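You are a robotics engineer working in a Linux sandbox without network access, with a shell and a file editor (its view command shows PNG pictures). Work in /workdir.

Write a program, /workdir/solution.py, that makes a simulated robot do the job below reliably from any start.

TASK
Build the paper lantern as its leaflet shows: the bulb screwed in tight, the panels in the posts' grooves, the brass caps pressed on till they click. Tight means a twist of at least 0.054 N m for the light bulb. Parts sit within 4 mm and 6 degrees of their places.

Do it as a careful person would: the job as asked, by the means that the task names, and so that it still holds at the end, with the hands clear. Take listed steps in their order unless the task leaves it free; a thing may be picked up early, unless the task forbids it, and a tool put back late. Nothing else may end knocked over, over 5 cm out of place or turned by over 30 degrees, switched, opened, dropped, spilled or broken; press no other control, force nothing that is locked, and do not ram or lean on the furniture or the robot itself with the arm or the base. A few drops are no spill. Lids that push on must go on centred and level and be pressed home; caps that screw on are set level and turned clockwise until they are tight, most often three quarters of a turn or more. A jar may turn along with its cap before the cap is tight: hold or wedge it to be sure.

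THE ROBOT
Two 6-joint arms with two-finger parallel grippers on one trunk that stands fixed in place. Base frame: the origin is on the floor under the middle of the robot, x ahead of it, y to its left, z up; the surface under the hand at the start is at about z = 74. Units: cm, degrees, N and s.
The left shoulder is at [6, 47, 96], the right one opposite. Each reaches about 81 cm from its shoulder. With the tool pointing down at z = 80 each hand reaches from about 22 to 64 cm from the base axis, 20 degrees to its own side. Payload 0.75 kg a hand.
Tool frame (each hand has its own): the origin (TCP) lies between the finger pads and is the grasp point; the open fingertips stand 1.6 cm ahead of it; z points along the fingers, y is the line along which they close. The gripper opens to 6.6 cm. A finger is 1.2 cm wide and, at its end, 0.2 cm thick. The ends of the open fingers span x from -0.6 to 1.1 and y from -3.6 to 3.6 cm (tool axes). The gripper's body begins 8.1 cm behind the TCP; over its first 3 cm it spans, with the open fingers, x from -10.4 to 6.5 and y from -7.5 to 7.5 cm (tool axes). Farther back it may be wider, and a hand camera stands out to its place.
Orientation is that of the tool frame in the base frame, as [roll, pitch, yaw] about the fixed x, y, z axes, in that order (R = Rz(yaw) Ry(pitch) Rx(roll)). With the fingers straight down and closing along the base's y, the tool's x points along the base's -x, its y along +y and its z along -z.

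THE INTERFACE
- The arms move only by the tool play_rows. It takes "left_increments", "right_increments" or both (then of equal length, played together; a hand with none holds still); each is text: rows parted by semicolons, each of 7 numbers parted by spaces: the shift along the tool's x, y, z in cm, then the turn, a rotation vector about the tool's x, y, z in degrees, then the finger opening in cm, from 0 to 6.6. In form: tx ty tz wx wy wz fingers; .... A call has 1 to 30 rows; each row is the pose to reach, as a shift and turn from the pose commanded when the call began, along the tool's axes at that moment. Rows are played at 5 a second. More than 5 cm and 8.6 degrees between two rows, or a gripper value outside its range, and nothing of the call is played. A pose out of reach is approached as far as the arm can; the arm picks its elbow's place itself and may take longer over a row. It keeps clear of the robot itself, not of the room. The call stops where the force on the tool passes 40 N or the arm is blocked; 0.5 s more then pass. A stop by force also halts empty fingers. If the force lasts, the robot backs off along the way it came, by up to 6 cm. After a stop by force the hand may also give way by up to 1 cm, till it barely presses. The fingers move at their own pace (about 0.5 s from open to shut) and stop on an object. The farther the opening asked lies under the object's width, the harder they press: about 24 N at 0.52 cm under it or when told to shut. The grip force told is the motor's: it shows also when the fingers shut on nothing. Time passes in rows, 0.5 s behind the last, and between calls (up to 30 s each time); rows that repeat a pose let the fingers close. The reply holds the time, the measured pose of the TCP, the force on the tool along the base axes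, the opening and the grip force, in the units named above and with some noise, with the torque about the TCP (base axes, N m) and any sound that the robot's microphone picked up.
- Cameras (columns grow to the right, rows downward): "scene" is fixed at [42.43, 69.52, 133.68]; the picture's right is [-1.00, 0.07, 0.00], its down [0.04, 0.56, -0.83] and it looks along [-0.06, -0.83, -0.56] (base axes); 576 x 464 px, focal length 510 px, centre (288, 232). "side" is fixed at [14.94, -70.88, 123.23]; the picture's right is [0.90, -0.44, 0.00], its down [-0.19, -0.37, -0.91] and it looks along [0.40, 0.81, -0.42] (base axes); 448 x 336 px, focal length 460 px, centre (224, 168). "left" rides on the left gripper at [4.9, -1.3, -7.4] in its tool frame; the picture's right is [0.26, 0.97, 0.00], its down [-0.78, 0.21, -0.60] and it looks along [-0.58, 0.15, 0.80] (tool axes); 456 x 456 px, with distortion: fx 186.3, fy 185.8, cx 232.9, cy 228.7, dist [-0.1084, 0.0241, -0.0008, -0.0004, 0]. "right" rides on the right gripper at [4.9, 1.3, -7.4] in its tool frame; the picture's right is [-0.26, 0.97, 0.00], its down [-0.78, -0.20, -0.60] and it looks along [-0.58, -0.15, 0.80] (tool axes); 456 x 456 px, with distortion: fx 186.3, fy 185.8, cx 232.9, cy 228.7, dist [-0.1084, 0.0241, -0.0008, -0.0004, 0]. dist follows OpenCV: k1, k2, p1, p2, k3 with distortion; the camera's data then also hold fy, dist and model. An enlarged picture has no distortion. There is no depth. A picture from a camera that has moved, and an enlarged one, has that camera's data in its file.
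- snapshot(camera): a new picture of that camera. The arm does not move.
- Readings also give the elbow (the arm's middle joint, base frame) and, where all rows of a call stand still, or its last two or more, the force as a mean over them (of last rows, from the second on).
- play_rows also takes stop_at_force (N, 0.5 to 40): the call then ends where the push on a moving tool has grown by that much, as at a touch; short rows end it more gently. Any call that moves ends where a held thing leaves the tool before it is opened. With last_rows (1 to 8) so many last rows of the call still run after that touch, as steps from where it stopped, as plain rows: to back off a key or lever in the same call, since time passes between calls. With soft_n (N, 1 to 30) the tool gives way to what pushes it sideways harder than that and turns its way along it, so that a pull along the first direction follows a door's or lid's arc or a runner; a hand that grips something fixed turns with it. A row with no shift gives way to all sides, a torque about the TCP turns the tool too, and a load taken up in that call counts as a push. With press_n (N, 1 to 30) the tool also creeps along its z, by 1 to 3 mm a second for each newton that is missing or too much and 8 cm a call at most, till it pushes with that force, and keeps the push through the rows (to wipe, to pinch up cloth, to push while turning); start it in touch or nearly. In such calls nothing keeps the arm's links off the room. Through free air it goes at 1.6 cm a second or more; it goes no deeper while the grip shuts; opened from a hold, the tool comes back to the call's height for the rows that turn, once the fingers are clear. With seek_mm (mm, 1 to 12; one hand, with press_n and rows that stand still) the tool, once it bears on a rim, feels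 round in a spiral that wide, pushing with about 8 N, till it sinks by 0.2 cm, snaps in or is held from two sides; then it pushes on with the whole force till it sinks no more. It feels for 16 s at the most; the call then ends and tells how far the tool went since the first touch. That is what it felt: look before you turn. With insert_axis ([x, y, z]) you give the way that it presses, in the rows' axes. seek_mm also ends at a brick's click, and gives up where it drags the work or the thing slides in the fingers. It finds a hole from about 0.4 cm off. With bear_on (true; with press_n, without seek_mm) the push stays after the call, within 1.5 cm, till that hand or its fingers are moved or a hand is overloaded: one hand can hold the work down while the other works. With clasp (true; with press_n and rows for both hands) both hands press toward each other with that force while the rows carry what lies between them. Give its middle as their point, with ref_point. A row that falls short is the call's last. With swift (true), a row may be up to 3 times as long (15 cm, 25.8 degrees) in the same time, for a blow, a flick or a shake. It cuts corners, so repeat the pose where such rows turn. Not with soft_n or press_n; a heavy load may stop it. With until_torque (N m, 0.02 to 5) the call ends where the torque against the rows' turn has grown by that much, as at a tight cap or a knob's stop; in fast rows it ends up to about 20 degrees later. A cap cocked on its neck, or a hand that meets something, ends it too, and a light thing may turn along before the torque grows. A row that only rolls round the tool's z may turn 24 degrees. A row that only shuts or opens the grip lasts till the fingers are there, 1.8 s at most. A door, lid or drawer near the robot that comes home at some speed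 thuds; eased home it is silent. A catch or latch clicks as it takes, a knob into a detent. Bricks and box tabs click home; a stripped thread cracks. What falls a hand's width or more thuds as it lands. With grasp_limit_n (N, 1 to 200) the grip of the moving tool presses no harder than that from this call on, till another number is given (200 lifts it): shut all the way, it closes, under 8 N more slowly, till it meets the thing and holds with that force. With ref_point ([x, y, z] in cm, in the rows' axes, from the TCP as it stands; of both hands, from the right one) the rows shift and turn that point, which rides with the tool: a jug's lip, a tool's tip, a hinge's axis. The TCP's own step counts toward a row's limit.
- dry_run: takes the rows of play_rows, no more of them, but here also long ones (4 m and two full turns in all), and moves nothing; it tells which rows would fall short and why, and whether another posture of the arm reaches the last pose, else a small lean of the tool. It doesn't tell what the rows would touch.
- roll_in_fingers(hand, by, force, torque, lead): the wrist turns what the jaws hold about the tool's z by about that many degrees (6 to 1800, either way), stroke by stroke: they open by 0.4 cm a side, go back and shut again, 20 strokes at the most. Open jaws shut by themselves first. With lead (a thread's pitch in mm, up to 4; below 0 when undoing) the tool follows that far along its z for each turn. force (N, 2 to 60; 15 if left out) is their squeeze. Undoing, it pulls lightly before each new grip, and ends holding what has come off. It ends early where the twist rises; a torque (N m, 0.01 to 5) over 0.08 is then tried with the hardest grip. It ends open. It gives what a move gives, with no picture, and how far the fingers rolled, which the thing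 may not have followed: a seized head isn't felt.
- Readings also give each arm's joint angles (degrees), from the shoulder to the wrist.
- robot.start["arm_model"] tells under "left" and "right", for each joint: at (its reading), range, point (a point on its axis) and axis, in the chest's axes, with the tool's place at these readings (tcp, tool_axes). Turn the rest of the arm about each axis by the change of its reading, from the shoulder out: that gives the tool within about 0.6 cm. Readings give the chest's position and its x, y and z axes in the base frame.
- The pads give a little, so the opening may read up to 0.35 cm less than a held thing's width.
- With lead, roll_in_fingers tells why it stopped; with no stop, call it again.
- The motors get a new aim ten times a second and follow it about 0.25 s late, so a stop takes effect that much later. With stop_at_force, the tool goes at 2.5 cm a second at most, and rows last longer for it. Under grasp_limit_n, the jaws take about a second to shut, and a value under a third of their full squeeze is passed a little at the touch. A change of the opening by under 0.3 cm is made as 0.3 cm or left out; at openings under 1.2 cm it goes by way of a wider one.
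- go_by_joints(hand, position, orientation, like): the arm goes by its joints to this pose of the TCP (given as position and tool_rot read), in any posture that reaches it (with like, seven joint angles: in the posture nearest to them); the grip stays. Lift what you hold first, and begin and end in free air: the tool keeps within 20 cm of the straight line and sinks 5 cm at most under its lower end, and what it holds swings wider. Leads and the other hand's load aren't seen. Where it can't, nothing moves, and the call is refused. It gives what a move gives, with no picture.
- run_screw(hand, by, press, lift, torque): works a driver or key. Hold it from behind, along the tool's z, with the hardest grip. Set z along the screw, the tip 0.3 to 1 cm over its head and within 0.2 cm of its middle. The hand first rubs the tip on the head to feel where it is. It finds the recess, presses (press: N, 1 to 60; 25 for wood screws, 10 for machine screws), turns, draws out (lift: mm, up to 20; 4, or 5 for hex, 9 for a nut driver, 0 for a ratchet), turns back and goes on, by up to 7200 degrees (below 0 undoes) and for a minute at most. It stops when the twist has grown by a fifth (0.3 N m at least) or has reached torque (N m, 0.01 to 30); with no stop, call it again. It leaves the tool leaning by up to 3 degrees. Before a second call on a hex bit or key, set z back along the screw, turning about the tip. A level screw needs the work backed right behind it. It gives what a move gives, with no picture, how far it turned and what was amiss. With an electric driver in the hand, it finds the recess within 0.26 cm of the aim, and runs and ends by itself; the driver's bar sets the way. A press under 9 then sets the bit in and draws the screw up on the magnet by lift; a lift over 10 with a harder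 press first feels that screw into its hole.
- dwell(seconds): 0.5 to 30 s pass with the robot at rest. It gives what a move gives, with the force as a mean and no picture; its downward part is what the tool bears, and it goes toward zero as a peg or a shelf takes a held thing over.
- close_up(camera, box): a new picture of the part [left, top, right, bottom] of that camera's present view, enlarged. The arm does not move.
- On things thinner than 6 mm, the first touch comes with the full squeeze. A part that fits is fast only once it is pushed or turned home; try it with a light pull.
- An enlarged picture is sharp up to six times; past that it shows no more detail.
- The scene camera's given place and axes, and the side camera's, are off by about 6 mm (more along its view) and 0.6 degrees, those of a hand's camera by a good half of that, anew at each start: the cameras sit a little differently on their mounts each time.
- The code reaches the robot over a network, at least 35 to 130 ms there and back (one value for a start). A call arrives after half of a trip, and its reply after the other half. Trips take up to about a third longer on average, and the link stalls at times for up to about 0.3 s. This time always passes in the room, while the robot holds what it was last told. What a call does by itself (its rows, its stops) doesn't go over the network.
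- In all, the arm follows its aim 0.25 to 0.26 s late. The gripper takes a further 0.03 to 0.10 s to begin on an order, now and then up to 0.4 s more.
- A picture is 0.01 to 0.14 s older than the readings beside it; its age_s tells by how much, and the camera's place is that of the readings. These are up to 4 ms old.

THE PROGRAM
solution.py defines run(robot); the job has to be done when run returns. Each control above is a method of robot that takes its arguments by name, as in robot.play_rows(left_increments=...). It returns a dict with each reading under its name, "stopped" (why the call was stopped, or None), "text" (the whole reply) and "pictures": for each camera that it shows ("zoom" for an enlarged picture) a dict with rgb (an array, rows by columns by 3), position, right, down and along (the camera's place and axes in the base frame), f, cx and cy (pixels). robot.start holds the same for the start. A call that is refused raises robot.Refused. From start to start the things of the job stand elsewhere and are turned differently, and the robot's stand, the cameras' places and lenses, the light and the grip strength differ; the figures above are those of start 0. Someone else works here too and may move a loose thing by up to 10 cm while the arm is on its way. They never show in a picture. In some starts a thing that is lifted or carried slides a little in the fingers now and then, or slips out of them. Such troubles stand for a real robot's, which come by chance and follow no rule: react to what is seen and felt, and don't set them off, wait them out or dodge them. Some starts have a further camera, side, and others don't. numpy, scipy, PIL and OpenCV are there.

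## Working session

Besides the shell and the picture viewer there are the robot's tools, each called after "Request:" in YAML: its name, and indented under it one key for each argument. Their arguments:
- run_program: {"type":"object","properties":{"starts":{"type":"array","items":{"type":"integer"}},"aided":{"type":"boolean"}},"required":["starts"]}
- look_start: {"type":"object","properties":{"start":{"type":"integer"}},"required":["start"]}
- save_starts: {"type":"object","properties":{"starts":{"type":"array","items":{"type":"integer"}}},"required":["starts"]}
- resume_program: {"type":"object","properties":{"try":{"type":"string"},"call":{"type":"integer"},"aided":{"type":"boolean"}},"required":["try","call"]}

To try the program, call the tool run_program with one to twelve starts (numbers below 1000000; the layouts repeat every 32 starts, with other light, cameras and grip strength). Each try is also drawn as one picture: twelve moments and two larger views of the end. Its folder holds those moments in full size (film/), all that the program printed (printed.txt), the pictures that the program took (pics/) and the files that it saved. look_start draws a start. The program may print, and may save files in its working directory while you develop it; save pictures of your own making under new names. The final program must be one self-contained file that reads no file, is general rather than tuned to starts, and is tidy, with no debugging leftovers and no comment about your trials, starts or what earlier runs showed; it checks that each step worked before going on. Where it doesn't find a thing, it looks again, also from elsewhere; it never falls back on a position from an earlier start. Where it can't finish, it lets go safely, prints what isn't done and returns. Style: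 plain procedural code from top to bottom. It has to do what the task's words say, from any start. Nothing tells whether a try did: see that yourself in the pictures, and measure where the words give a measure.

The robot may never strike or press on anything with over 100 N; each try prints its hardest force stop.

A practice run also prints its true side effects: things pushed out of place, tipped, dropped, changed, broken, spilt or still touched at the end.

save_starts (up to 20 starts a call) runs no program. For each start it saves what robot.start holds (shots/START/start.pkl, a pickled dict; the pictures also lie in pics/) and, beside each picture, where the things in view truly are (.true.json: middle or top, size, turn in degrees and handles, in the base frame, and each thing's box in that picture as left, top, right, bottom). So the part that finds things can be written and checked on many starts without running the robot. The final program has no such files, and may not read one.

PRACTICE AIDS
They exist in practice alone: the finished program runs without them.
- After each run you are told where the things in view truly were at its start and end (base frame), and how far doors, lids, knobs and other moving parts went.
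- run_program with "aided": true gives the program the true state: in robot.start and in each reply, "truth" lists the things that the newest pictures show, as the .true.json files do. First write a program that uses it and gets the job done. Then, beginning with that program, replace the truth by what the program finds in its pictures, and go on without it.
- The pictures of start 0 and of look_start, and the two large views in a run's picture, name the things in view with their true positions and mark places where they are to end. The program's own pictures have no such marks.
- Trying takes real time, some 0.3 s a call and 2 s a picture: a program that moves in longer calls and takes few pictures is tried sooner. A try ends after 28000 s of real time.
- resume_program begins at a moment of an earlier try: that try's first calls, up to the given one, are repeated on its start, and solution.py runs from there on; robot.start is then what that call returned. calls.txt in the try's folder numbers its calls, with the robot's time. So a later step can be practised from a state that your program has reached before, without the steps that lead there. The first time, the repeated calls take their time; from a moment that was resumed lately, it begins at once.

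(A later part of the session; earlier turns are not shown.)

View /tmp/m.png

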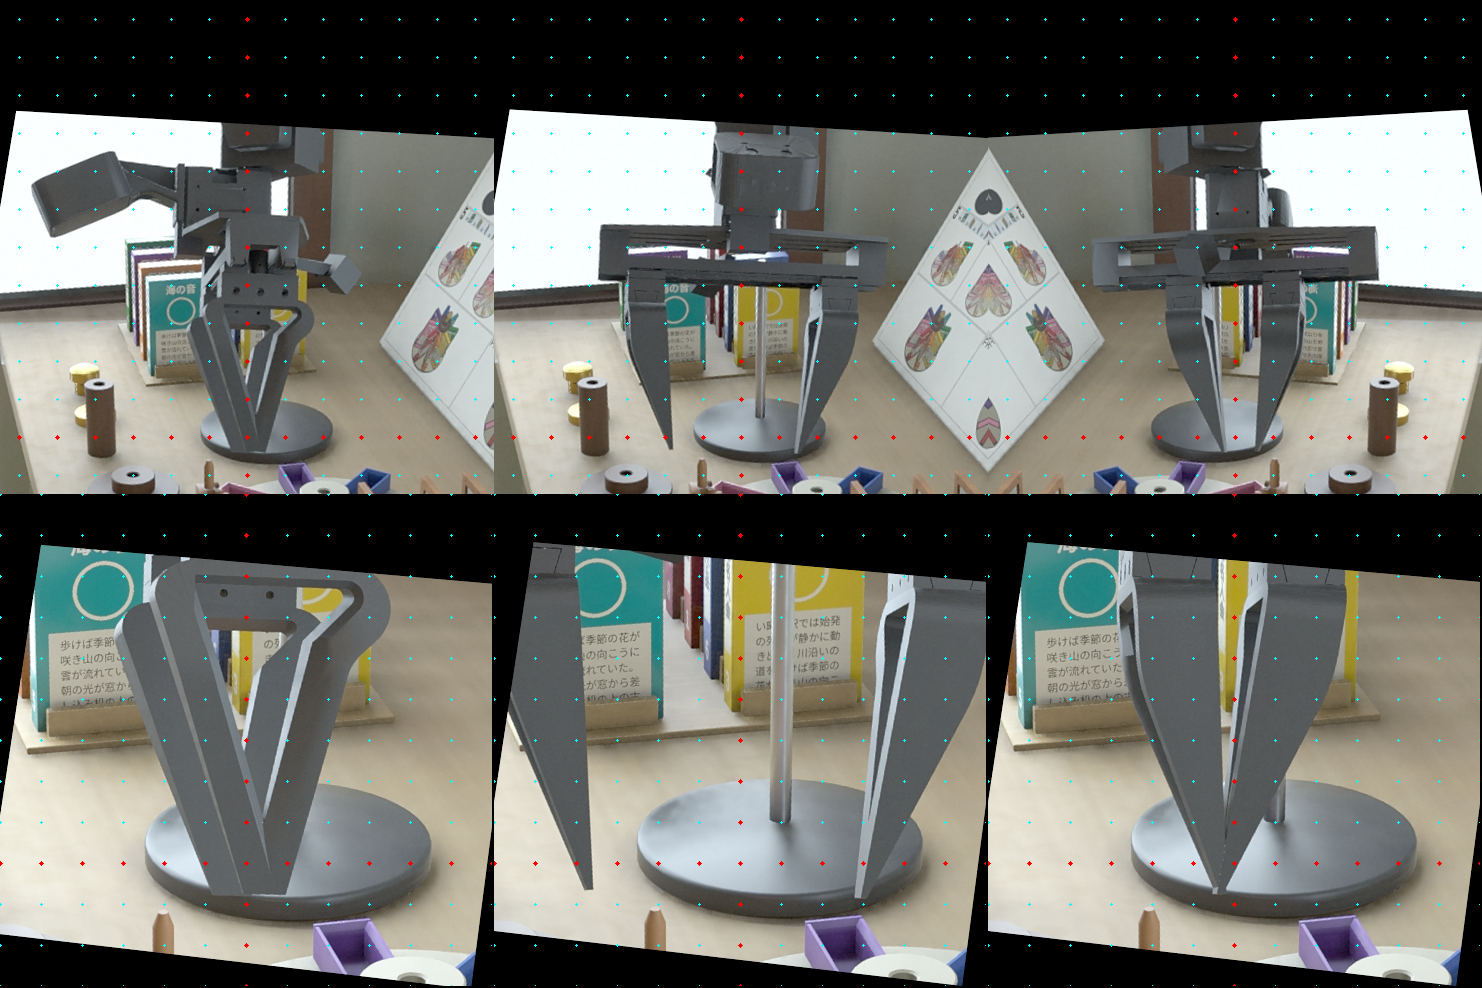

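```bash
cd /workdir; ls; cat src/a_geometry.py
```

```text
dev
devutil.py
mont.py
pics
runs
shots
solution.py
src
start0
"""Builds the paper lantern: bulb, posts, panels, top frame, caps.

Lengths are in cm and angles in radians unless a name says otherwise. Poses are 4 x 4 matrices;
a twist is a shift followed by a rotation vector.
"""
import itertools

import cv2
import numpy as np
from scipy.spatial import cKDTree

DEG = np.pi / 180
TABLE = 74.0
HANDS = ("left", "right")
X, Y, Z = np.eye(3)


# ---------------------------------------------------------------- poses

def shift(x, y, z):
    pose = np.eye(4)
    pose[:3, 3] = x, y, z
    return pose


def turn_x(angle):
    c, s = np.cos(angle), np.sin(angle)
    return np.array([[1, 0, 0, 0], [0, c, -s, 0], [0, s, c, 0], [0, 0, 0, 1.0]])


def turn_y(angle):
    c, s = np.cos(angle), np.sin(angle)
    return np.array([[c, 0, s, 0], [0, 1, 0, 0], [-s, 0, c, 0], [0, 0, 0, 1.0]])


def turn_z(angle):
    c, s = np.cos(angle), np.sin(angle)
    return np.array([[c, -s, 0, 0], [s, c, 0, 0], [0, 0, 1, 0], [0, 0, 0, 1.0]])


def inverse(pose):
    result = np.eye(4)
    result[:3, :3] = pose[:3, :3].T
    result[:3, 3] = -pose[:3, :3].T @ pose[:3, 3]
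    return result


def apply(pose, points):
    return np.asarray(points, float) @ pose[:3, :3].T + pose[:3, 3]


def from_twist(twist):
    pose = np.eye(4)
    pose[:3, :3] = cv2.Rodrigues(np.array(twist[3:], float))[0]
    pose[:3, 3] = twist[:3]
    return pose


def to_twist(pose):
    rot = pose[:3, :3]
    axis = np.array([rot[2, 1] - rot[1, 2], rot[0, 2] - rot[2, 0], rot[1, 0] - rot[0, 1]]) / 2
    sine, cosine = np.linalg.norm(axis), (np.trace(rot) - 1) / 2
    if sine < 1e-3 and cosine < 0:
        return np.r_[pose[:3, 3], cv2.Rodrigues(rot)[0].ravel()]
    return np.r_[pose[:3, 3], axis * np.arctan2(sine, cosine) / max(sine, 1e-12)]


def adjoint(pose):
    """Carries a twist from the pose's own axes to its parent's."""
    x, y, z = pose[:3, 3]
    result = np.zeros((6, 6))
    result[:3, :3] = result[3:, 3:] = pose[:3, :3]
    result[:3, 3:] = np.array([[0, -z, y], [z, 0, -x], [-y, x, 0]]) @ pose[:3, :3]
    return result


def unit(vectors):
    return vectors / np.maximum(np.linalg.norm(vectors, axis=-1, keepdims=True), 1e-12)


def wrap(angle, period=2 * np.pi):
    return (angle + period / 2) % period - period / 2


def heading(vector):
    return np.arctan2(vector[1], vector[0])


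def flat_pose(x, y, yaw, z=TABLE):
    return shift(x, y, z) @ turn_z(yaw)


def tool_pose(point, azimuth, lean):
    """Fingers down, leaning their tips toward the azimuth, the hand camera on the low side."""
    return shift(*point) @ turn_z(azimuth) @ turn_y(np.pi - lean)


# ---------------------------------------------------------------- the arms

SHOULDER = {"left": np.array([6.0, 47.0, 96.0]), "right": np.array([6.0, -47.0, 96.0])}
JOINT_SIGN = {"left": np.array([-1, 1, 1, -1, 1, -1]), "right": np.ones(6)}
JOINT_RANGE = DEG * np.array([[-175, -104, 2, -175, -105, -175], [175, 70, 178, 175, 126, 175]])
ELBOW, FOREARM, HAND_LENGTH = np.array([5.955, 0, 30.0]), 30.0, 19.975


def link_poses(hand, q):
    """The frames of the six joints, then that of the tool."""
    waist = shift(*SHOULDER[hand]) @ turn_z(q[0])
    upper = waist @ turn_y(q[1])
    elbow = upper @ shift(*ELBOW) @ turn_y(q[2])
    fore = elbow @ shift(0, 0, FOREARM) @ turn_z(q[3])
    wrist = fore @ turn_y(q[4])
    roll = wrist @ turn_z(q[5])
    return waist, upper, elbow, fore, wrist, roll, roll @ shift(0, 0, HAND_LENGTH)


def forward(hand, q):
    return link_poses(hand, q)[6]


def joint_twists(links):
    """Columns: the twist of each joint in the base frame."""
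    axes = np.array([link[:3, k] for link, k in zip(links, (2, 1, 1, 2, 1, 2))])
    points = np.array([link[:3, 3] for link in links[:6]])
    return np.c_[np.cross(points, axes), axes].T


def postures(hand, pose):
    """The joint angles that reach a pose with the elbow up, one set for each side of the wrist."""
    wrist = pose[:3, 3] - HAND_LENGTH * pose[:3, 2] - SHOULDER[hand]
    upper, crook = np.linalg.norm(ELBOW), np.arctan2(ELBOW[0], ELBOW[2])
    cosine = (wrist @ wrist - upper ** 2 - FOREARM ** 2) / (2 * upper * FOREARM)
    if abs(cosine) > 1:
        return []
    bend = np.arccos(cosine)
    q0 = heading(wrist)
    q1 = (np.arctan2(np.hypot(wrist[0], wrist[1]), wrist[2]) - crook
          - np.arctan2(FOREARM * np.sin(bend), upper + FOREARM * cosine))
    q2 = bend + crook
    rot = (turn_z(q0) @ turn_y(q1 + q2))[:3, :3].T @ pose[:3, :3]
    q3, q4 = np.arctan2(rot[1, 2], rot[0, 2]), np.arccos(np.clip(rot[2, 2], -1, 1))
    q5 = np.arctan2(rot[2, 1], -rot[2, 0])
    return [np.array([q0, q1, q2, q3, q4, q5]), wrap(np.array([q0, q1, q2, q3 + np.pi, -q4, q5 + np.pi]))]


def nearest_posture(hand, pose, near):
    options = [near + wrap(q - near) for q in postures(hand, pose)]
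    return min(options, key=lambda q: np.abs(q - near).sum(), default=None)
```

```bash
cd /workdir; cat src/c_edges.py; cat dev/shapes0.py
```

```text
# ---------------------------------------------------------------- matching a shape to the edges in a picture

BINS = 8
GAMMA = 2.0


def to_pixels(view, points):
    """Pixels of points that are given in the camera's axes."""
    flat = points[..., :2] / np.maximum(points[..., 2:], 0.5)
    if view["dist"] is not None:
        squared = np.minimum((flat ** 2).sum(-1, keepdims=True), 5.0)
        flat = flat * (1 + view["dist"][0] * squared + view["dist"][1] * squared ** 2)
    return flat * view["focal"] + view["centre"]


def inside_picture(view, points, border=3):
    pixels = to_pixels(view, points)
    return (points[..., 2] > 1.5) & ((pixels > border) & (pixels < view["size"] - 1 - border)).all(-1)


def find_edges(view):
    """Adds the picture's edge points, and for each direction the distance to the nearest of them."""
    light = (view["rgb"].astype(np.float32) + 6) ** GAMMA
    grey = light.mean(2)
    layers = [cv2.GaussianBlur(grey, (0, 0), 0.8),
              cv2.GaussianBlur(light[..., 0] - light[..., 1], (0, 0), 1.3) * 1.3,
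              cv2.GaussianBlur(light[..., 1] - light[..., 2], (0, 0), 1.3) * 0.7]
    gx = np.array([cv2.Scharr(layer, -1, 1, 0) / 32 for layer in layers])
    gy = np.array([cv2.Scharr(layer, -1, 0, 1) / 32 for layer in layers])
    xx, yy, xy = (gx * gx).sum(0), (gy * gy).sum(0), (gx * gy).sum(0)
    strength = np.sqrt((xx + yy + np.hypot(xx - yy, 2 * xy)) / 2)
    angle = np.arctan2(2 * xy, xx - yy) / 2
    rows, columns = np.indices(grey.shape, np.float32)
    ahead, behind = (cv2.remap(strength, columns + s * np.cos(angle), rows + s * np.sin(angle), cv2.INTER_LINEAR,
                               borderMode=cv2.BORDER_REPLICATE) for s in (1, -1))
    contrast = strength / (2 * GAMMA * cv2.GaussianBlur(grey, (0, 0), 1.2) ** (1 - 0.5 / GAMMA))
    around = cv2.dilate(contrast, np.ones((7, 7), np.uint8))
    floor = max(0.07, 2.6 * np.percentile(contrast[::3, ::3], 35))
    ridge = (strength >= ahead) & (strength > behind) & (contrast > floor) & (contrast > 0.25 * around)
    _, labels, stats, _ = cv2.connectedComponentsWithStats(ridge.astype(np.uint8))
    ridge &= stats[labels, cv2.CC_STAT_AREA] >= 7
    offset = ((ahead - behind)[ridge] / (2 * (2 * strength - ahead - behind)[ridge] + 1e-6))
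    across = angle[ridge]
    view["edge points"] = np.c_[columns[ridge] + offset * np.cos(across), rows[ridge] + offset * np.sin(across)]
    view["edge rise"] = np.sign(gx[0][ridge] * np.cos(across) + gy[0][ridge] * np.sin(across))
    view["edge tree"] = cKDTree(np.c_[view["edge points"], 2.5 * np.cos(2 * across), 2.5 * np.sin(2 * across)])
    view["edge angle"] = across
    view["distance"] = np.array([
        cv2.distanceTransform((~(ridge & (np.abs(wrap(angle - k * np.pi / BINS, np.pi)) < 19 * DEG))).astype(np.uint8),
                              cv2.DIST_L2, 3) for k in range(BINS)])


def turned_lines(profile, eye):
    """The outline of a body of revolution about z, as seen from the eye."""
    step = np.diff(profile, axis=0)
    normal = unit(np.c_[step[:, 1], -step[:, 0]])
    reach, bearing = np.hypot(eye[0], eye[1]) + 1e-9, heading(eye)
    level = normal[:, 0] * profile[:-1, 0] - normal[:, 1] * (eye[2] - profile[:-1, 1])
    cosine = level / np.where(np.abs(normal[:, 0]) < 1e-6, 1e-9, normal[:, 0] * reach)
    lines, seen = [], []
    for side in (1, -1):
        angle = bearing + side * np.arccos(np.clip(cosine, -1, 1))
        ends = [np.c_[p[:, 0] * np.cos(angle), p[:, 0] * np.sin(angle), p[:, 1]] for p in (profile[:-1], profile[1:])]
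        lines.append(np.stack(ends, 1))
        seen.append(np.abs(cosine) < 1)
    angles = np.arange(25) * np.pi / 12
    middle = angles[:-1] + np.pi / 24
    facing = normal[:, :1] * reach * np.cos(middle - bearing) > level[:, None]
    for k in range(1, len(profile) - 1):
        radius = profile[k, 0] * 1.005
        circle = np.c_[radius * np.cos(angles), radius * np.sin(angles), np.full(25, profile[k, 1])]
        lines.append(np.stack([circle[:-1], circle[1:]], 1))
        convex = normal[k - 1, 0] * normal[k, 1] > normal[k - 1, 1] * normal[k, 0]
        crease = normal[k - 1] @ normal[k] < 0.5
        seen.append(convex & ((facing[k - 1] != facing[k]) | (crease & facing[k])))
    return np.concatenate(lines), np.concatenate(seen)


def shape_lines(shape, eye):
    """All lines of a shape, and which of them face the eye."""
    lines = shape["lines"]
    sight = unit(eye - lines[:, 0])
    seen = np.maximum((sight * lines[:, 2]).sum(1), (sight * lines[:, 3]).sum(1)) > 0.04
    if shape["profile"] is None:
        return lines[:, :2], seen
    more, more_seen = turned_lines(shape["profile"], eye)
    return np.concatenate([lines[:, :2], more]), np.r_[seen, more_seen]


def blocked(points, eye, boxes):
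    """Which points lie behind or in one of the boxes (low and high corners), seen from the eye."""
    if len(boxes) == 0 or len(points) == 0:
        return np.zeros(len(points), bool)
    ray = eye - points
    ray = np.where(np.abs(ray) < 1e-9, 1e-9, ray)[:, None]
    low, high = (boxes[:, 0] - points[:, None]) / ray, (boxes[:, 1] - points[:, None]) / ray
    enter, leave = np.minimum(low, high).max(2), np.maximum(low, high).min(2)
    return ((enter < leave) & (leave > 0) & (enter < 1)).any(1)


def edge_samples(view, shape, pose, screens):
    """Points on the lines of a shape (its pose in the camera's axes) that should show in the picture.

    Screens are the things that may stand in front: each a pose in the shape's axes and its boxes.
    """
    eye = inverse(pose)[:3, 3]
    lines, seen = shape_lines(shape, eye)
    index = np.flatnonzero(seen)
    ends = to_pixels(view, apply(pose, lines[index]))
    length = np.linalg.norm(ends[:, 1] - ends[:, 0], axis=1)
    counts = np.clip(np.round(length / 4), length > 1.2, 400).astype(int)
    line = np.repeat(index, counts)
    part = (np.arange(len(line)) - np.repeat(np.cumsum(counts) - counts, counts) + 0.5) / np.repeat(counts, counts)
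    points = lines[line, 0] + part[:, None] * (lines[line, 1] - lines[line, 0])
    keep = inside_picture(view, apply(pose, points))
    points, line = points[keep], line[keep]
    keep = ~blocked(points, eye, shape["boxes"] + np.array([[0.06], [-0.06]]))
    if shape["profile"] is not None:
        radius, height = shape["profile"].T
        probes = points[:, None] + unit(eye - points)[:, None] * np.geomspace(0.15, 12, 24)[:, None]
        limit = np.interp(probes[..., 2], height, radius, left=0, right=0)
        keep &= ~(np.hypot(probes[..., 0], probes[..., 1]) < limit - 0.05).any(1)
    for screen, boxes in screens:
        back = inverse(screen)
        keep &= ~blocked(apply(back, points), apply(back, eye), boxes)
    points, line = points[keep], line[keep]
    return points, unit(lines[line, 1] - lines[line, 0]), line


def sample_motion(view, pose, points, tangents):
    """The samples' pixels, the direction across their lines, and how the pixels move with a twist of the shape."""
    seen = apply(pose, points)
    pixels = to_pixels(view, seen)
    slope = np.stack([to_pixels(view, seen + 1e-3 * pose[:3, k]) - pixels for k in range(3)], 2) * 1e3
    along = unit((slope @ tangents[:, :, None])[..., 0])
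    motion = np.concatenate([slope, np.cross(points[:, None], slope)], 2)
    return pixels, np.c_[-along[:, 1], along[:, 0]], motion


def edge_gaps(view, pixels, normals, places):
    """For each row of places (the samples' pixels under one guess), the distances to edges that run the same way."""
    bins = np.round(np.arctan2(normals[:, 1], normals[:, 0]) * BINS / np.pi).astype(int) % BINS
    width, height = view["size"]
    columns, rows = (places[..., 0] + 0.5).astype(np.int32), (places[..., 1] + 0.5).astype(np.int32)
    outside = (columns < 0) | (columns >= width) | (rows < 0) | (rows >= height)
    index = (bins * height + np.clip(rows, 0, height - 1)) * width + np.clip(columns, 0, width - 1)
    return np.where(outside, 50, view["distance"].ravel()[index])


def search_twists(view, pixels, normals, motion, spread, count=4):
    """The few twists, within the spread (a covariance), that lay the samples best on the edges."""
    rng = np.random.default_rng(0)
    pick = np.linspace(0, len(pixels) - 1, min(len(pixels), 140)).astype(int)
    pixels, normals, motion = pixels[pick], normals[pick], motion[pick]
    root = np.linalg.cholesky(spread)
    _, sizes, modes = np.linalg.svd((normals[:, None] @ motion)[:, 0] @ root, full_matrices=False)
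    sizes = sizes / np.sqrt(len(pick)) + 1e-6
    basis = root @ modes.T
    moves = (motion @ basis).reshape(-1, 6).T.astype(np.float32)
    scale = 1.5
    while np.prod(np.maximum(1, 3.5 * sizes / scale)) > 3000:
        scale *= 1.15
    guesses = rng.normal(size=(3000, 6)) * np.where(sizes > 0.4 * scale, 1.3, 0.3)
    guesses[0] = 0
    while True:
        places = pixels + (guesses.astype(np.float32) @ moves).reshape(len(guesses), -1, 2)
        gaps = np.minimum(edge_gaps(view, pixels, normals, places) / (1.5 * scale), 1)
        order = np.argsort(gaps.mean(1) + 0.005 * (guesses ** 2).sum(1))[:600]
        best = []
        while len(order) and len(best) < (count if scale < 1.6 else 30):
            best.append(guesses[order[0]])
            order = order[np.linalg.norm((guesses[order] - best[-1]) * sizes, axis=1) > max(scale, 2.0)]
        if scale < 1.6:
            return [basis @ guess for guess in best]
        noise = rng.normal(size=(len(best), 1500 // len(best), 6)) * np.minimum(0.6, 0.45 * scale / sizes)
        noise[:, 0] = 0
        guesses = (np.array(best)[:, None] + noise).reshape(-1, 6)
        scale = max(1.5, scale * 0.62)


def settle_on_edges(view, pose, twist, samples, spread):
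    """Refines a twist of the pose. Gives it with the edges' information about it and each sample's misfit."""
    points, tangents, line = samples
    weight_of_prior = np.linalg.inv(spread)
    pixels_per_cm = view["focal"][0] / np.median(apply(pose, points)[:, 2])
    bias = 0.25 ** 2 + (0.012 * pixels_per_cm) ** 2
    variance = 0.5 ** 2 + bias * np.maximum(np.bincount(line)[line], 6) / 2
    for gate in (4.0, 3.0, 2.2, 1.8, 1.6, 1.6):
        gate *= max(1, pixels_per_cm / 50)
        pixels, normals, motion = sample_motion(view, pose @ from_twist(twist), points, tangents)
        across = np.arctan2(normals[:, 1], normals[:, 0])
        match = view["edge tree"].query(np.c_[pixels, 2.5 * np.cos(2 * across), 2.5 * np.sin(2 * across)])[1]
        gap = view["edge points"][match] - pixels
        misfit = (gap * normals).sum(1)
        alike = (np.abs(wrap(view["edge angle"][match] - across, np.pi)) < 28 * DEG) & (np.hypot(*gap.T) < gate + 1)
        agree = alike * np.maximum(1 - (misfit / gate) ** 2, 0) ** 2
        rows = (normals[:, None] @ motion)[:, 0]
        weights = agree / variance
        information = rows.T @ (rows * weights[:, None])
        twist = twist + np.linalg.solve(information + weight_of_prior,
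                                        rows.T @ (weights * misfit) - weight_of_prior @ twist)
    return twist, information, agree, match


def match_shape(view, shape, pose, spread, screens=()):
    """Finds a shape near its expected pose in the camera's axes. Gives None where too little of it is in view."""
    if "distance" not in view:
        find_edges(view)
    samples = edge_samples(view, shape, pose, screens)
    if len(samples[0]) < 16 or len(view["edge points"]) < 16:
        return None
    fits = []
    for twist in search_twists(view, *sample_motion(view, pose, *samples[:2]), spread):
        twist, _, agree, _ = settle_on_edges(view, pose, twist, samples, spread)
        fits.append((agree.mean() - 0.005 * twist @ np.linalg.solve(spread, twist), twist))
    twist = max(fits, key=lambda fit: fit[0])[1]
    back = inverse(from_twist(twist))
    samples = edge_samples(view, shape, pose @ from_twist(twist), [(back @ s, boxes) for s, boxes in screens])
    if len(samples[0]) < 16:
        return None
    twist, information, agree, match = settle_on_edges(view, pose, twist, samples, spread)
    return {"twist": twist, "information": information, "quality": agree.mean(), "count": len(agree),
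            "surprise": twist @ np.linalg.solve(spread, twist), "samples": samples, "agree": agree, "match": match}
def box_lines(low, high, faces="xXyYzZ"):
    lines = []
    corner = np.array([low, high], float)
    for along in range(3):
        a, b = (along + 1) % 3, (along + 2) % 3
        for i, j in itertools.product((0, 1), repeat=2):
            start, end = corner[0].copy(), corner[1].copy()
            start[a] = end[a] = corner[i, a]
            start[b] = end[b] = corner[j, b]
            lines.append((start, end, np.eye(3)[a] * (2 * i - 1), np.eye(3)[b] * (2 * j - 1)))
    return lines

def outline(points, normal, closed=True):
    points = np.array(points, float)
    ends = np.roll(points, -1, 0)
    return [(p, e, normal, normal) for p, e in zip(points, ends)][:None if closed else -1]

def square(x, y, z, half):
    return outline([(x + a * half, y + b * half, z) for a, b in ((1, 1), (-1, 1), (-1, -1), (1, -1))], Z)

def ring(x, y, z, radius, normal=Z):
    angles = np.arange(20) * np.pi / 10
    radius *= 1.008
    return outline([(x + radius * np.cos(a), y + radius * np.sin(a), z) for a in angles], normal)
CORNERS = ((1, 1), (-1, 1), (-1, -1), (1, -1))
def mk(lines, boxes=(), profile=None):
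    return dict(lines=np.array(lines, float).reshape(-1,4,3), boxes=np.array(boxes, float).reshape(-1,2,3), profile=None if profile is None else np.array(profile,float))
DIM=dict(base=dict(half=7.0,halft=6.97,h=2.6,ho=2.55,c=5.4,a=0.87,ro=1.6,ri=0.85,top=4.8,z0=0.03),
 frame=dict(half=6.7,t=0.8,c=5.4,r=0.48,o=4.0,bl=5.7,bw=0.6,b0=3.6,top=4.6),
 post=dict(h=0.8,L=15.8,gw=0.33,gd=0.4,pr=0.38,pc=17.2,pt=0.15,top=17.6),
 panel=dict(w=4.9,t=0.25,H=13.4,rim=0.6,rz=0.6),
 cap=dict(r0=0.75,z1=0.08,r1=0.85,z2=1.3,r3=0.5,z3=1.55,r4=0.75,z4=1.95,r5=0.5,z5=2.4,top=2.7),
 bulb=dict(r0=0.4,z1=0.3,r1=0.7,z2=1.7,r3=1.15,r4=1.2,z4=2.3,r5=1.45,z5=3.5,r6=1.75,z6=5.2,r7=1.5,z7=6.4,r8=0.8,z8=7.1,top=7.3))
def make(kind,d):
    globals().update({'_':0});g=type('o',(),d)
    if kind=='base':
        L=[l for l in box_lines((-g.half,-g.half,g.z0),(g.half,g.half,g.ho)) if min(l[0][2],l[1][2])<1]
        L+=square(0,0,g.ho,g.halft)
        for a,b in CORNERS: L+=square(a*g.c,b*g.c,g.h,g.a)
        L+=ring(0,0,g.top,g.ri)
        return mk(L,[((-6.8,-6.8,0.1),(6.8,6.8,2.3))],[(g.ro,g.h),(g.ro,g.top-0.05),(0.9,g.top-0.05)])
    if kind=='frame':
        L=box_lines((-g.half,-g.half,0),(g.half,g.half,g.t))+square(0,0,g.t,g.o)+box_lines((-g.bl,-g.bw,g.b0),(g.bl,g.bw,g.top))
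        for a,b in CORNERS: L+=ring(a*g.c,b*g.c,g.t,g.r)
        return mk(L,[((-g.bl,-g.bw,g.b0),(g.bl,g.bw,g.top))])
    if kind=='post':
        L=[l for l in box_lines((-g.h,-g.h,0),(g.h,g.h,g.L))]
        for s in(1,-1):
            L+=[((g.h,s*g.gw,0),(g.h,s*g.gw,g.L),X,X),((s*g.gw,g.h,0),(s*g.gw,g.h,g.L),Y,Y)]
        e=g.h-g.gd
        L+=outline([(g.h,g.gw,g.L),(e,g.gw,g.L),(e,-g.gw,g.L),(g.h,-g.gw,g.L)],Z,False)+outline([(g.gw,g.h,g.L),(g.gw,e,g.L),(-g.gw,e,g.L),(-g.gw,g.h,g.L)],Z,False)
        return mk(L,[((-g.h,-g.h,0),(g.h,g.h,g.L))],[(g.pr,g.L),(g.pr,g.pc),(g.pt,g.top),(0,g.top)])
    if kind=='panel':
        L=box_lines((-g.w,-g.t,0),(g.w,g.t,g.H));w=g.w-g.rim
        for s in(1,-1): L+=outline([(w,s*g.t,g.rz),(-w,s*g.t,g.rz),(-w,s*g.t,g.H-g.rz),(w,s*g.t,g.H-g.rz)],s*Y)
        return mk(L,[((-g.w,-g.t,0),(g.w,g.t,g.H))])
    if kind=='cap':
        return mk([],[],[(0,0),(g.r0,0),(g.r1,g.z1),(g.r1,g.z2),(g.r3,g.z3),(g.r4,g.z4),(g.r5,g.z5),(0.05,g.top),(0,g.top)])
    if kind=='bulb':
        return mk([],[],[(0,0),(g.r0,0),(g.r1,g.z1),(g.r1,g.z2),(g.r3,g.z2),(g.r4,g.z4),(g.r5,g.z5),(g.r6,g.z6),(g.r7,g.z7),(g.r8,g.z8),(0,g.top)])
DIM['base'].update(h=2.8,ho=2.71,c=5.44,a=0.84,ro=1.59,ri=0.935,top=4.78,z0=0.035,halft=7.0)
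DIM['frame'].update(t=1.0,c=5.44,r=0.425,o=4.125,bl=5.74,bw=0.61,b0=3.22,top=4.63)
DIM['post'].update(L=15.48,gw=0.303,gd=0.4,pr=0.355,pc=17.1,pt=0.164)
DIM['panel'].update(rim=0.6,rz=0.65)
```

```bash
cd /workdir; cat dev/v0.py; cat dev/kin0.py; cat devutil.py; cat dev/t6.py
```

```text
import sys,pickle,time
exec(open('/workdir/src/a_geometry.py').read());exec(open('/workdir/dev/shapes0.py').read());exec(open('/workdir/src/c_edges.py').read())
from PIL import Image
import json,glob
np.set_printoptions(precision=3,suppress=True,linewidth=200)
def mkview(p):
    T=np.eye(4);T[:3,:3]=np.c_[p['right'],p['down'],p['along']];u,_,vt=np.linalg.svd(T[:3,:3]);T[:3,:3]=u@vt;T[:3,3]=p['position']
    return dict(rgb=p['rgb'],focal=np.array([p['f'],p.get('fy',p['f'])]),centre=np.array([p['cx'],p['cy']])-0.5,dist=p.get('dist'),size=np.array(p['rgb'].shape[1::-1]),T=T)
def loadpic(f):
    p=json.load(open(f[:-4]+'.json'));p['rgb']=np.array(Image.open(f).convert('RGB'));return p
def truepose(t):
    n=t['name'];x,y,z=t['centre'];a=t['yaw']*DEG
    if 'cap' in n or 'bulb' in n: return shift(x,y,z)@turn_z(a)@turn_y(t['tilt']*DEG)@shift(0,0,-t['size'][2]/2)
    return flat_pose(x,y,a,z-t['size'][2]/2)
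def draw(view,items,scale=1):
    im=cv2.resize(view['rgb'],None,fx=scale,fy=scale,interpolation=cv2.INTER_CUBIC)
    for pose,fit in items:
        px=(to_pixels(view,apply(pose,fit['samples'][0]))+0.5)*scale-0.5
        for p,a in zip(px,fit['agree']): cv2.circle(im,tuple(np.round(p*8).astype(int)),6,(0,255,0) if a>0.4 else (255,0,0),-1,cv2.LINE_AA,3)
    return im
def grid(ims,cols,out='/tmp/m.png',size=None):
    if size: ims=[cv2.resize(i,None,fx=size/max(i.shape[:2]),fy=size/max(i.shape[:2]),interpolation=cv2.INTER_AREA) for i in ims]
    h=max(i.shape[0] for i in ims);w=max(i.shape[1] for i in ims);W=np.zeros((h*((len(ims)+cols-1)//cols),w*cols,3),np.uint8)
    for k,i in enumerate(ims): W[k//cols*h:k//cols*h+i.shape[0],k%cols*w:k%cols*w+i.shape[1]]=i
    Image.fromarray(W).save(out)
def relspread(pose,cam_t,cam_r,obj_t=0.05,obj_r=0.01):
    A=adjoint(inverse(pose));return A@np.diag([cam_t**2]*3+[cam_r**2]*3)@A.T+np.diag([obj_t**2]*3+[obj_r**2]*3)
import numpy as np, pickle
from scipy.spatial.transform import Rotation as Rot
np.set_printoptions(precision=2,suppress=True,linewidth=200)
def pose(p,rpy):
    T=np.eye(4);T[:3,:3]=Rot.from_euler('xyz',rpy,degrees=True).as_matrix();T[:3,3]=p;return T
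def rz(a):
    c,s=np.cos(a),np.sin(a);return np.array([[c,-s,0,0],[s,c,0,0],[0,0,1,0],[0,0,0,1.]])
def ry(a):
    c,s=np.cos(a),np.sin(a);return np.array([[c,0,s,0],[0,1,0,0],[-s,0,c,0],[0,0,0,1.]])
def rx(a):
    c,s=np.cos(a),np.sin(a);return np.array([[1,0,0,0],[0,c,-s,0],[0,s,c,0],[0,0,0,1.]])
def tr(x,y,z):
    T=np.eye(4);T[:3,3]=x,y,z;return T
SH={'left':np.array([6,47,96.]),'right':np.array([6,-47,96.])}
def fk(h,q):
    return tr(*SH[h])@rz(q[0])@ry(q[1])@tr(5.955,0,30)@ry(q[2])@tr(0,0,30)@rz(q[3])@ry(q[4])@rz(q[5])@tr(0,0,19.975)
def ik(h,T,near=None):
    w=T[:3,3]-19.975*T[:3,2]-SH[h]
    L1=np.hypot(5.955,30);a0=np.arctan2(5.955,30)
    d=np.linalg.norm(w);c=(d*d-L1*L1-900)/(60*L1)
    if abs(c)>1: return None
    b=np.arccos(c)
    q1=np.arctan2(w[1],w[0]);q2=np.arctan2(np.hypot(w[0],w[1]),w[2])-np.arctan2(30*np.sin(b),L1+30*np.cos(b))-a0;q3=b+a0
    M=(rz(q1)@ry(q2+q3))[:3,:3].T@T[:3,:3]
    q5=np.arccos(np.clip(M[2,2],-1,1));q4=np.arctan2(M[1,2],M[0,2]);q6=np.arctan2(M[2,1],-M[2,0])
    A=np.array([q1,q2,q3,q4,q5,q6]);B=np.array([q1,q2,q3,q4+np.pi,-q5,q6+np.pi]);B=(B+np.pi)%(2*np.pi)-np.pi
    if near is None: return A
    return A if np.abs(A-near).sum()<np.abs(B-near).sum() else B
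def qread(h,r):
    q=np.radians(np.array(r[h+'_joint angles'])[[0,1,3,4,5,6]])
    return q*([-1,1,1,-1,1,-1] if h=='left' else 1)
class Arm:
    def __init__(s,robot,h):
        s.robot=robot;s.h=h;st=robot.start;s.q=ik(h,pose(st[h+'_position'],st[h+'_tool_rot']),qread(h,st));s.w=6.6;s.log=[]
    def goq(s,q,w=None,hold=0,step=3.0,**kw):
        h=s.h
        if w is not None: s.w=w
        T0=fk(h,s.q);T1=fk(h,q)
        n=int(max(1,np.ceil(np.linalg.norm(T1[:3,3]-T0[:3,3])/step*1.2),np.ceil(np.degrees(np.abs(q-s.q)).sum()/8)))
        Ts=[fk(h,s.q+(q-s.q)*k/n) for k in range(1,n+1)]+[T1]*hold
        r=s.play(T0,Ts,**kw);s.q=q.copy();return s.rec(r)
    def play(s,T0,Ts,**kw):
        while Ts:
            rows=[]
            for T in Ts[:30]:
                D=np.linalg.inv(T0)@T;rows.append(list(D[:3,3])+list(Rot.from_matrix(D[:3,:3]).as_rotvec(degrees=True))+[s.w])
            r=s.robot.play_rows(**{s.h+'_increments':';'.join(' '.join('%.4f'%v for v in x) for x in rows)},**kw)
            T0=Ts[:30][-1];Ts=Ts[30:]
        return r
    def rec(s,r):
        h=s.h;s.r=r;s.T=pose(r[h+'_position'],r[h+'_tool_rot']);s.qm=ik(h,s.T,s.q)
        s.log.append((s.q.copy(),s.qm,qread(h,r),r[h+'_force'],r['time_s'],r['stopped']));return r
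    def line(s,T1,w=None,hold=0,step=1.5,**kw):
        h=s.h
        if w is not None: s.w=w
        T0=fk(h,s.q);D=np.linalg.inv(T0)@T1;rv=Rot.from_matrix(D[:3,:3]).as_rotvec()
        n=int(max(1,np.ceil(np.linalg.norm(D[:3,3])/step),np.ceil(np.degrees(np.linalg.norm(rv))/6)))
        Ts=[];q=s.q
        for k in range(1,n+1):
            E=np.eye(4);E[:3,3]=D[:3,3]*k/n;E[:3,:3]=Rot.from_rotvec(rv*k/n).as_matrix();Ts.append(T0@E);q=ik(h,Ts[-1],q)
        r=s.play(T0,Ts+[T1]*hold,**kw);s.q=q;return s.rec(r)
def tool(p,az,tilt,flip=False):
    # fingers point down, leaning by tilt toward azimuth az
    T=tr(*p)@rz(np.radians(az))@ry(np.radians(180-tilt))
    return T@rz(np.pi) if flip else T
def project(pic,P):
    d=np.atleast_2d(P)-pic['position'];x=d@pic['right'];y=d@pic['down'];z=d@pic['along'];x=x/z;y=y/z
    if 'dist' in pic and pic['dist'] is not None:
        k1,k2,p1,p2,_=pic['dist'];r2=x*x+y*y;g=1+k1*r2+k2*r2*r2;x,y=x*g,y*g
    return np.c_[pic['f']*x+pic['cx'],pic.get('fy',pic['f'])*y+pic['cy']]
def zoom(robot,cam,pic,P,half):
    u,v=project(pic,P)[0];H,W=pic['rgb'].shape[:2];hu=half*W/H
    u=np.clip(u,hu,W-hu);v=np.clip(v,half,H-half)
    return robot.close_up(camera=cam,box=[int(u-hu),int(v-half),int(u+hu),int(v+half)])['pictures']['zoom']
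def snap(robot,cam): return robot.snapshot(camera=cam)['pictures'][cam]
import json,glob,pickle,numpy as np
def truth(s):
    seen={}
    for f in glob.glob(f'/workdir/shots/{s}/pics/*.true.json'):
        for t in json.load(open(f))['things']:
            seen[(t['name'],tuple(t['centre']))]=t
    return [seen[k] for k in sorted(seen)]
def start(s): return pickle.load(open(f'/workdir/shots/{s}/start.pkl','rb'))
src=open('/workdir/dev/t5.py').read().split("if __name__")[0];exec(src)
I=np.eye(6);o=[2*DEG]*6;b=(.7,1.5,0,0)
M={'base':(lambda q,t,d,dq:I,o,b),
'baseT':(lambda q,t,d,dq:I,o,(.7,0,0,0)),
'baseR':(lambda q,t,d,dq:I,o,(0,1.5,0,0)),
'lenk':(lambda q,t,d,dq:I,o,(.7,1.5,.1,0)),
'axes':(lambda q,t,d,dq:I,o,(.7,1.5,0,.3)),
'grav':(lambda q,t,d,dq:np.c_[I,np.diag(t)],o+[.2*DEG]*3+[.5*DEG]*3,b),
'gain':(lambda q,t,d,dq:np.c_[I,np.diag(q)],o+[.01]*6,b),
'harm':(lambda q,t,d,dq:np.c_[I,np.diag(np.sin(q)),np.diag(np.cos(q))],o+[.5*DEG]*12,b),
'dir':(lambda q,t,d,dq:np.c_[I,np.diag(d)],o+[.1*DEG]*6,b),
'sgn':(lambda q,t,d,dq:np.c_[I,np.diag(np.tanh(t/.03))],o+[.2*DEG]*6,b),
}
for n,(f,p,ex) in M.items():
    print(n,[round(solve(s,f,p,[.15*DEG]*6,ex,False)[0]) for s in(0,1,3)])
for s in (0,1,3): solve(s,*M['base'][:2],[.15*DEG]*6,b)
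```

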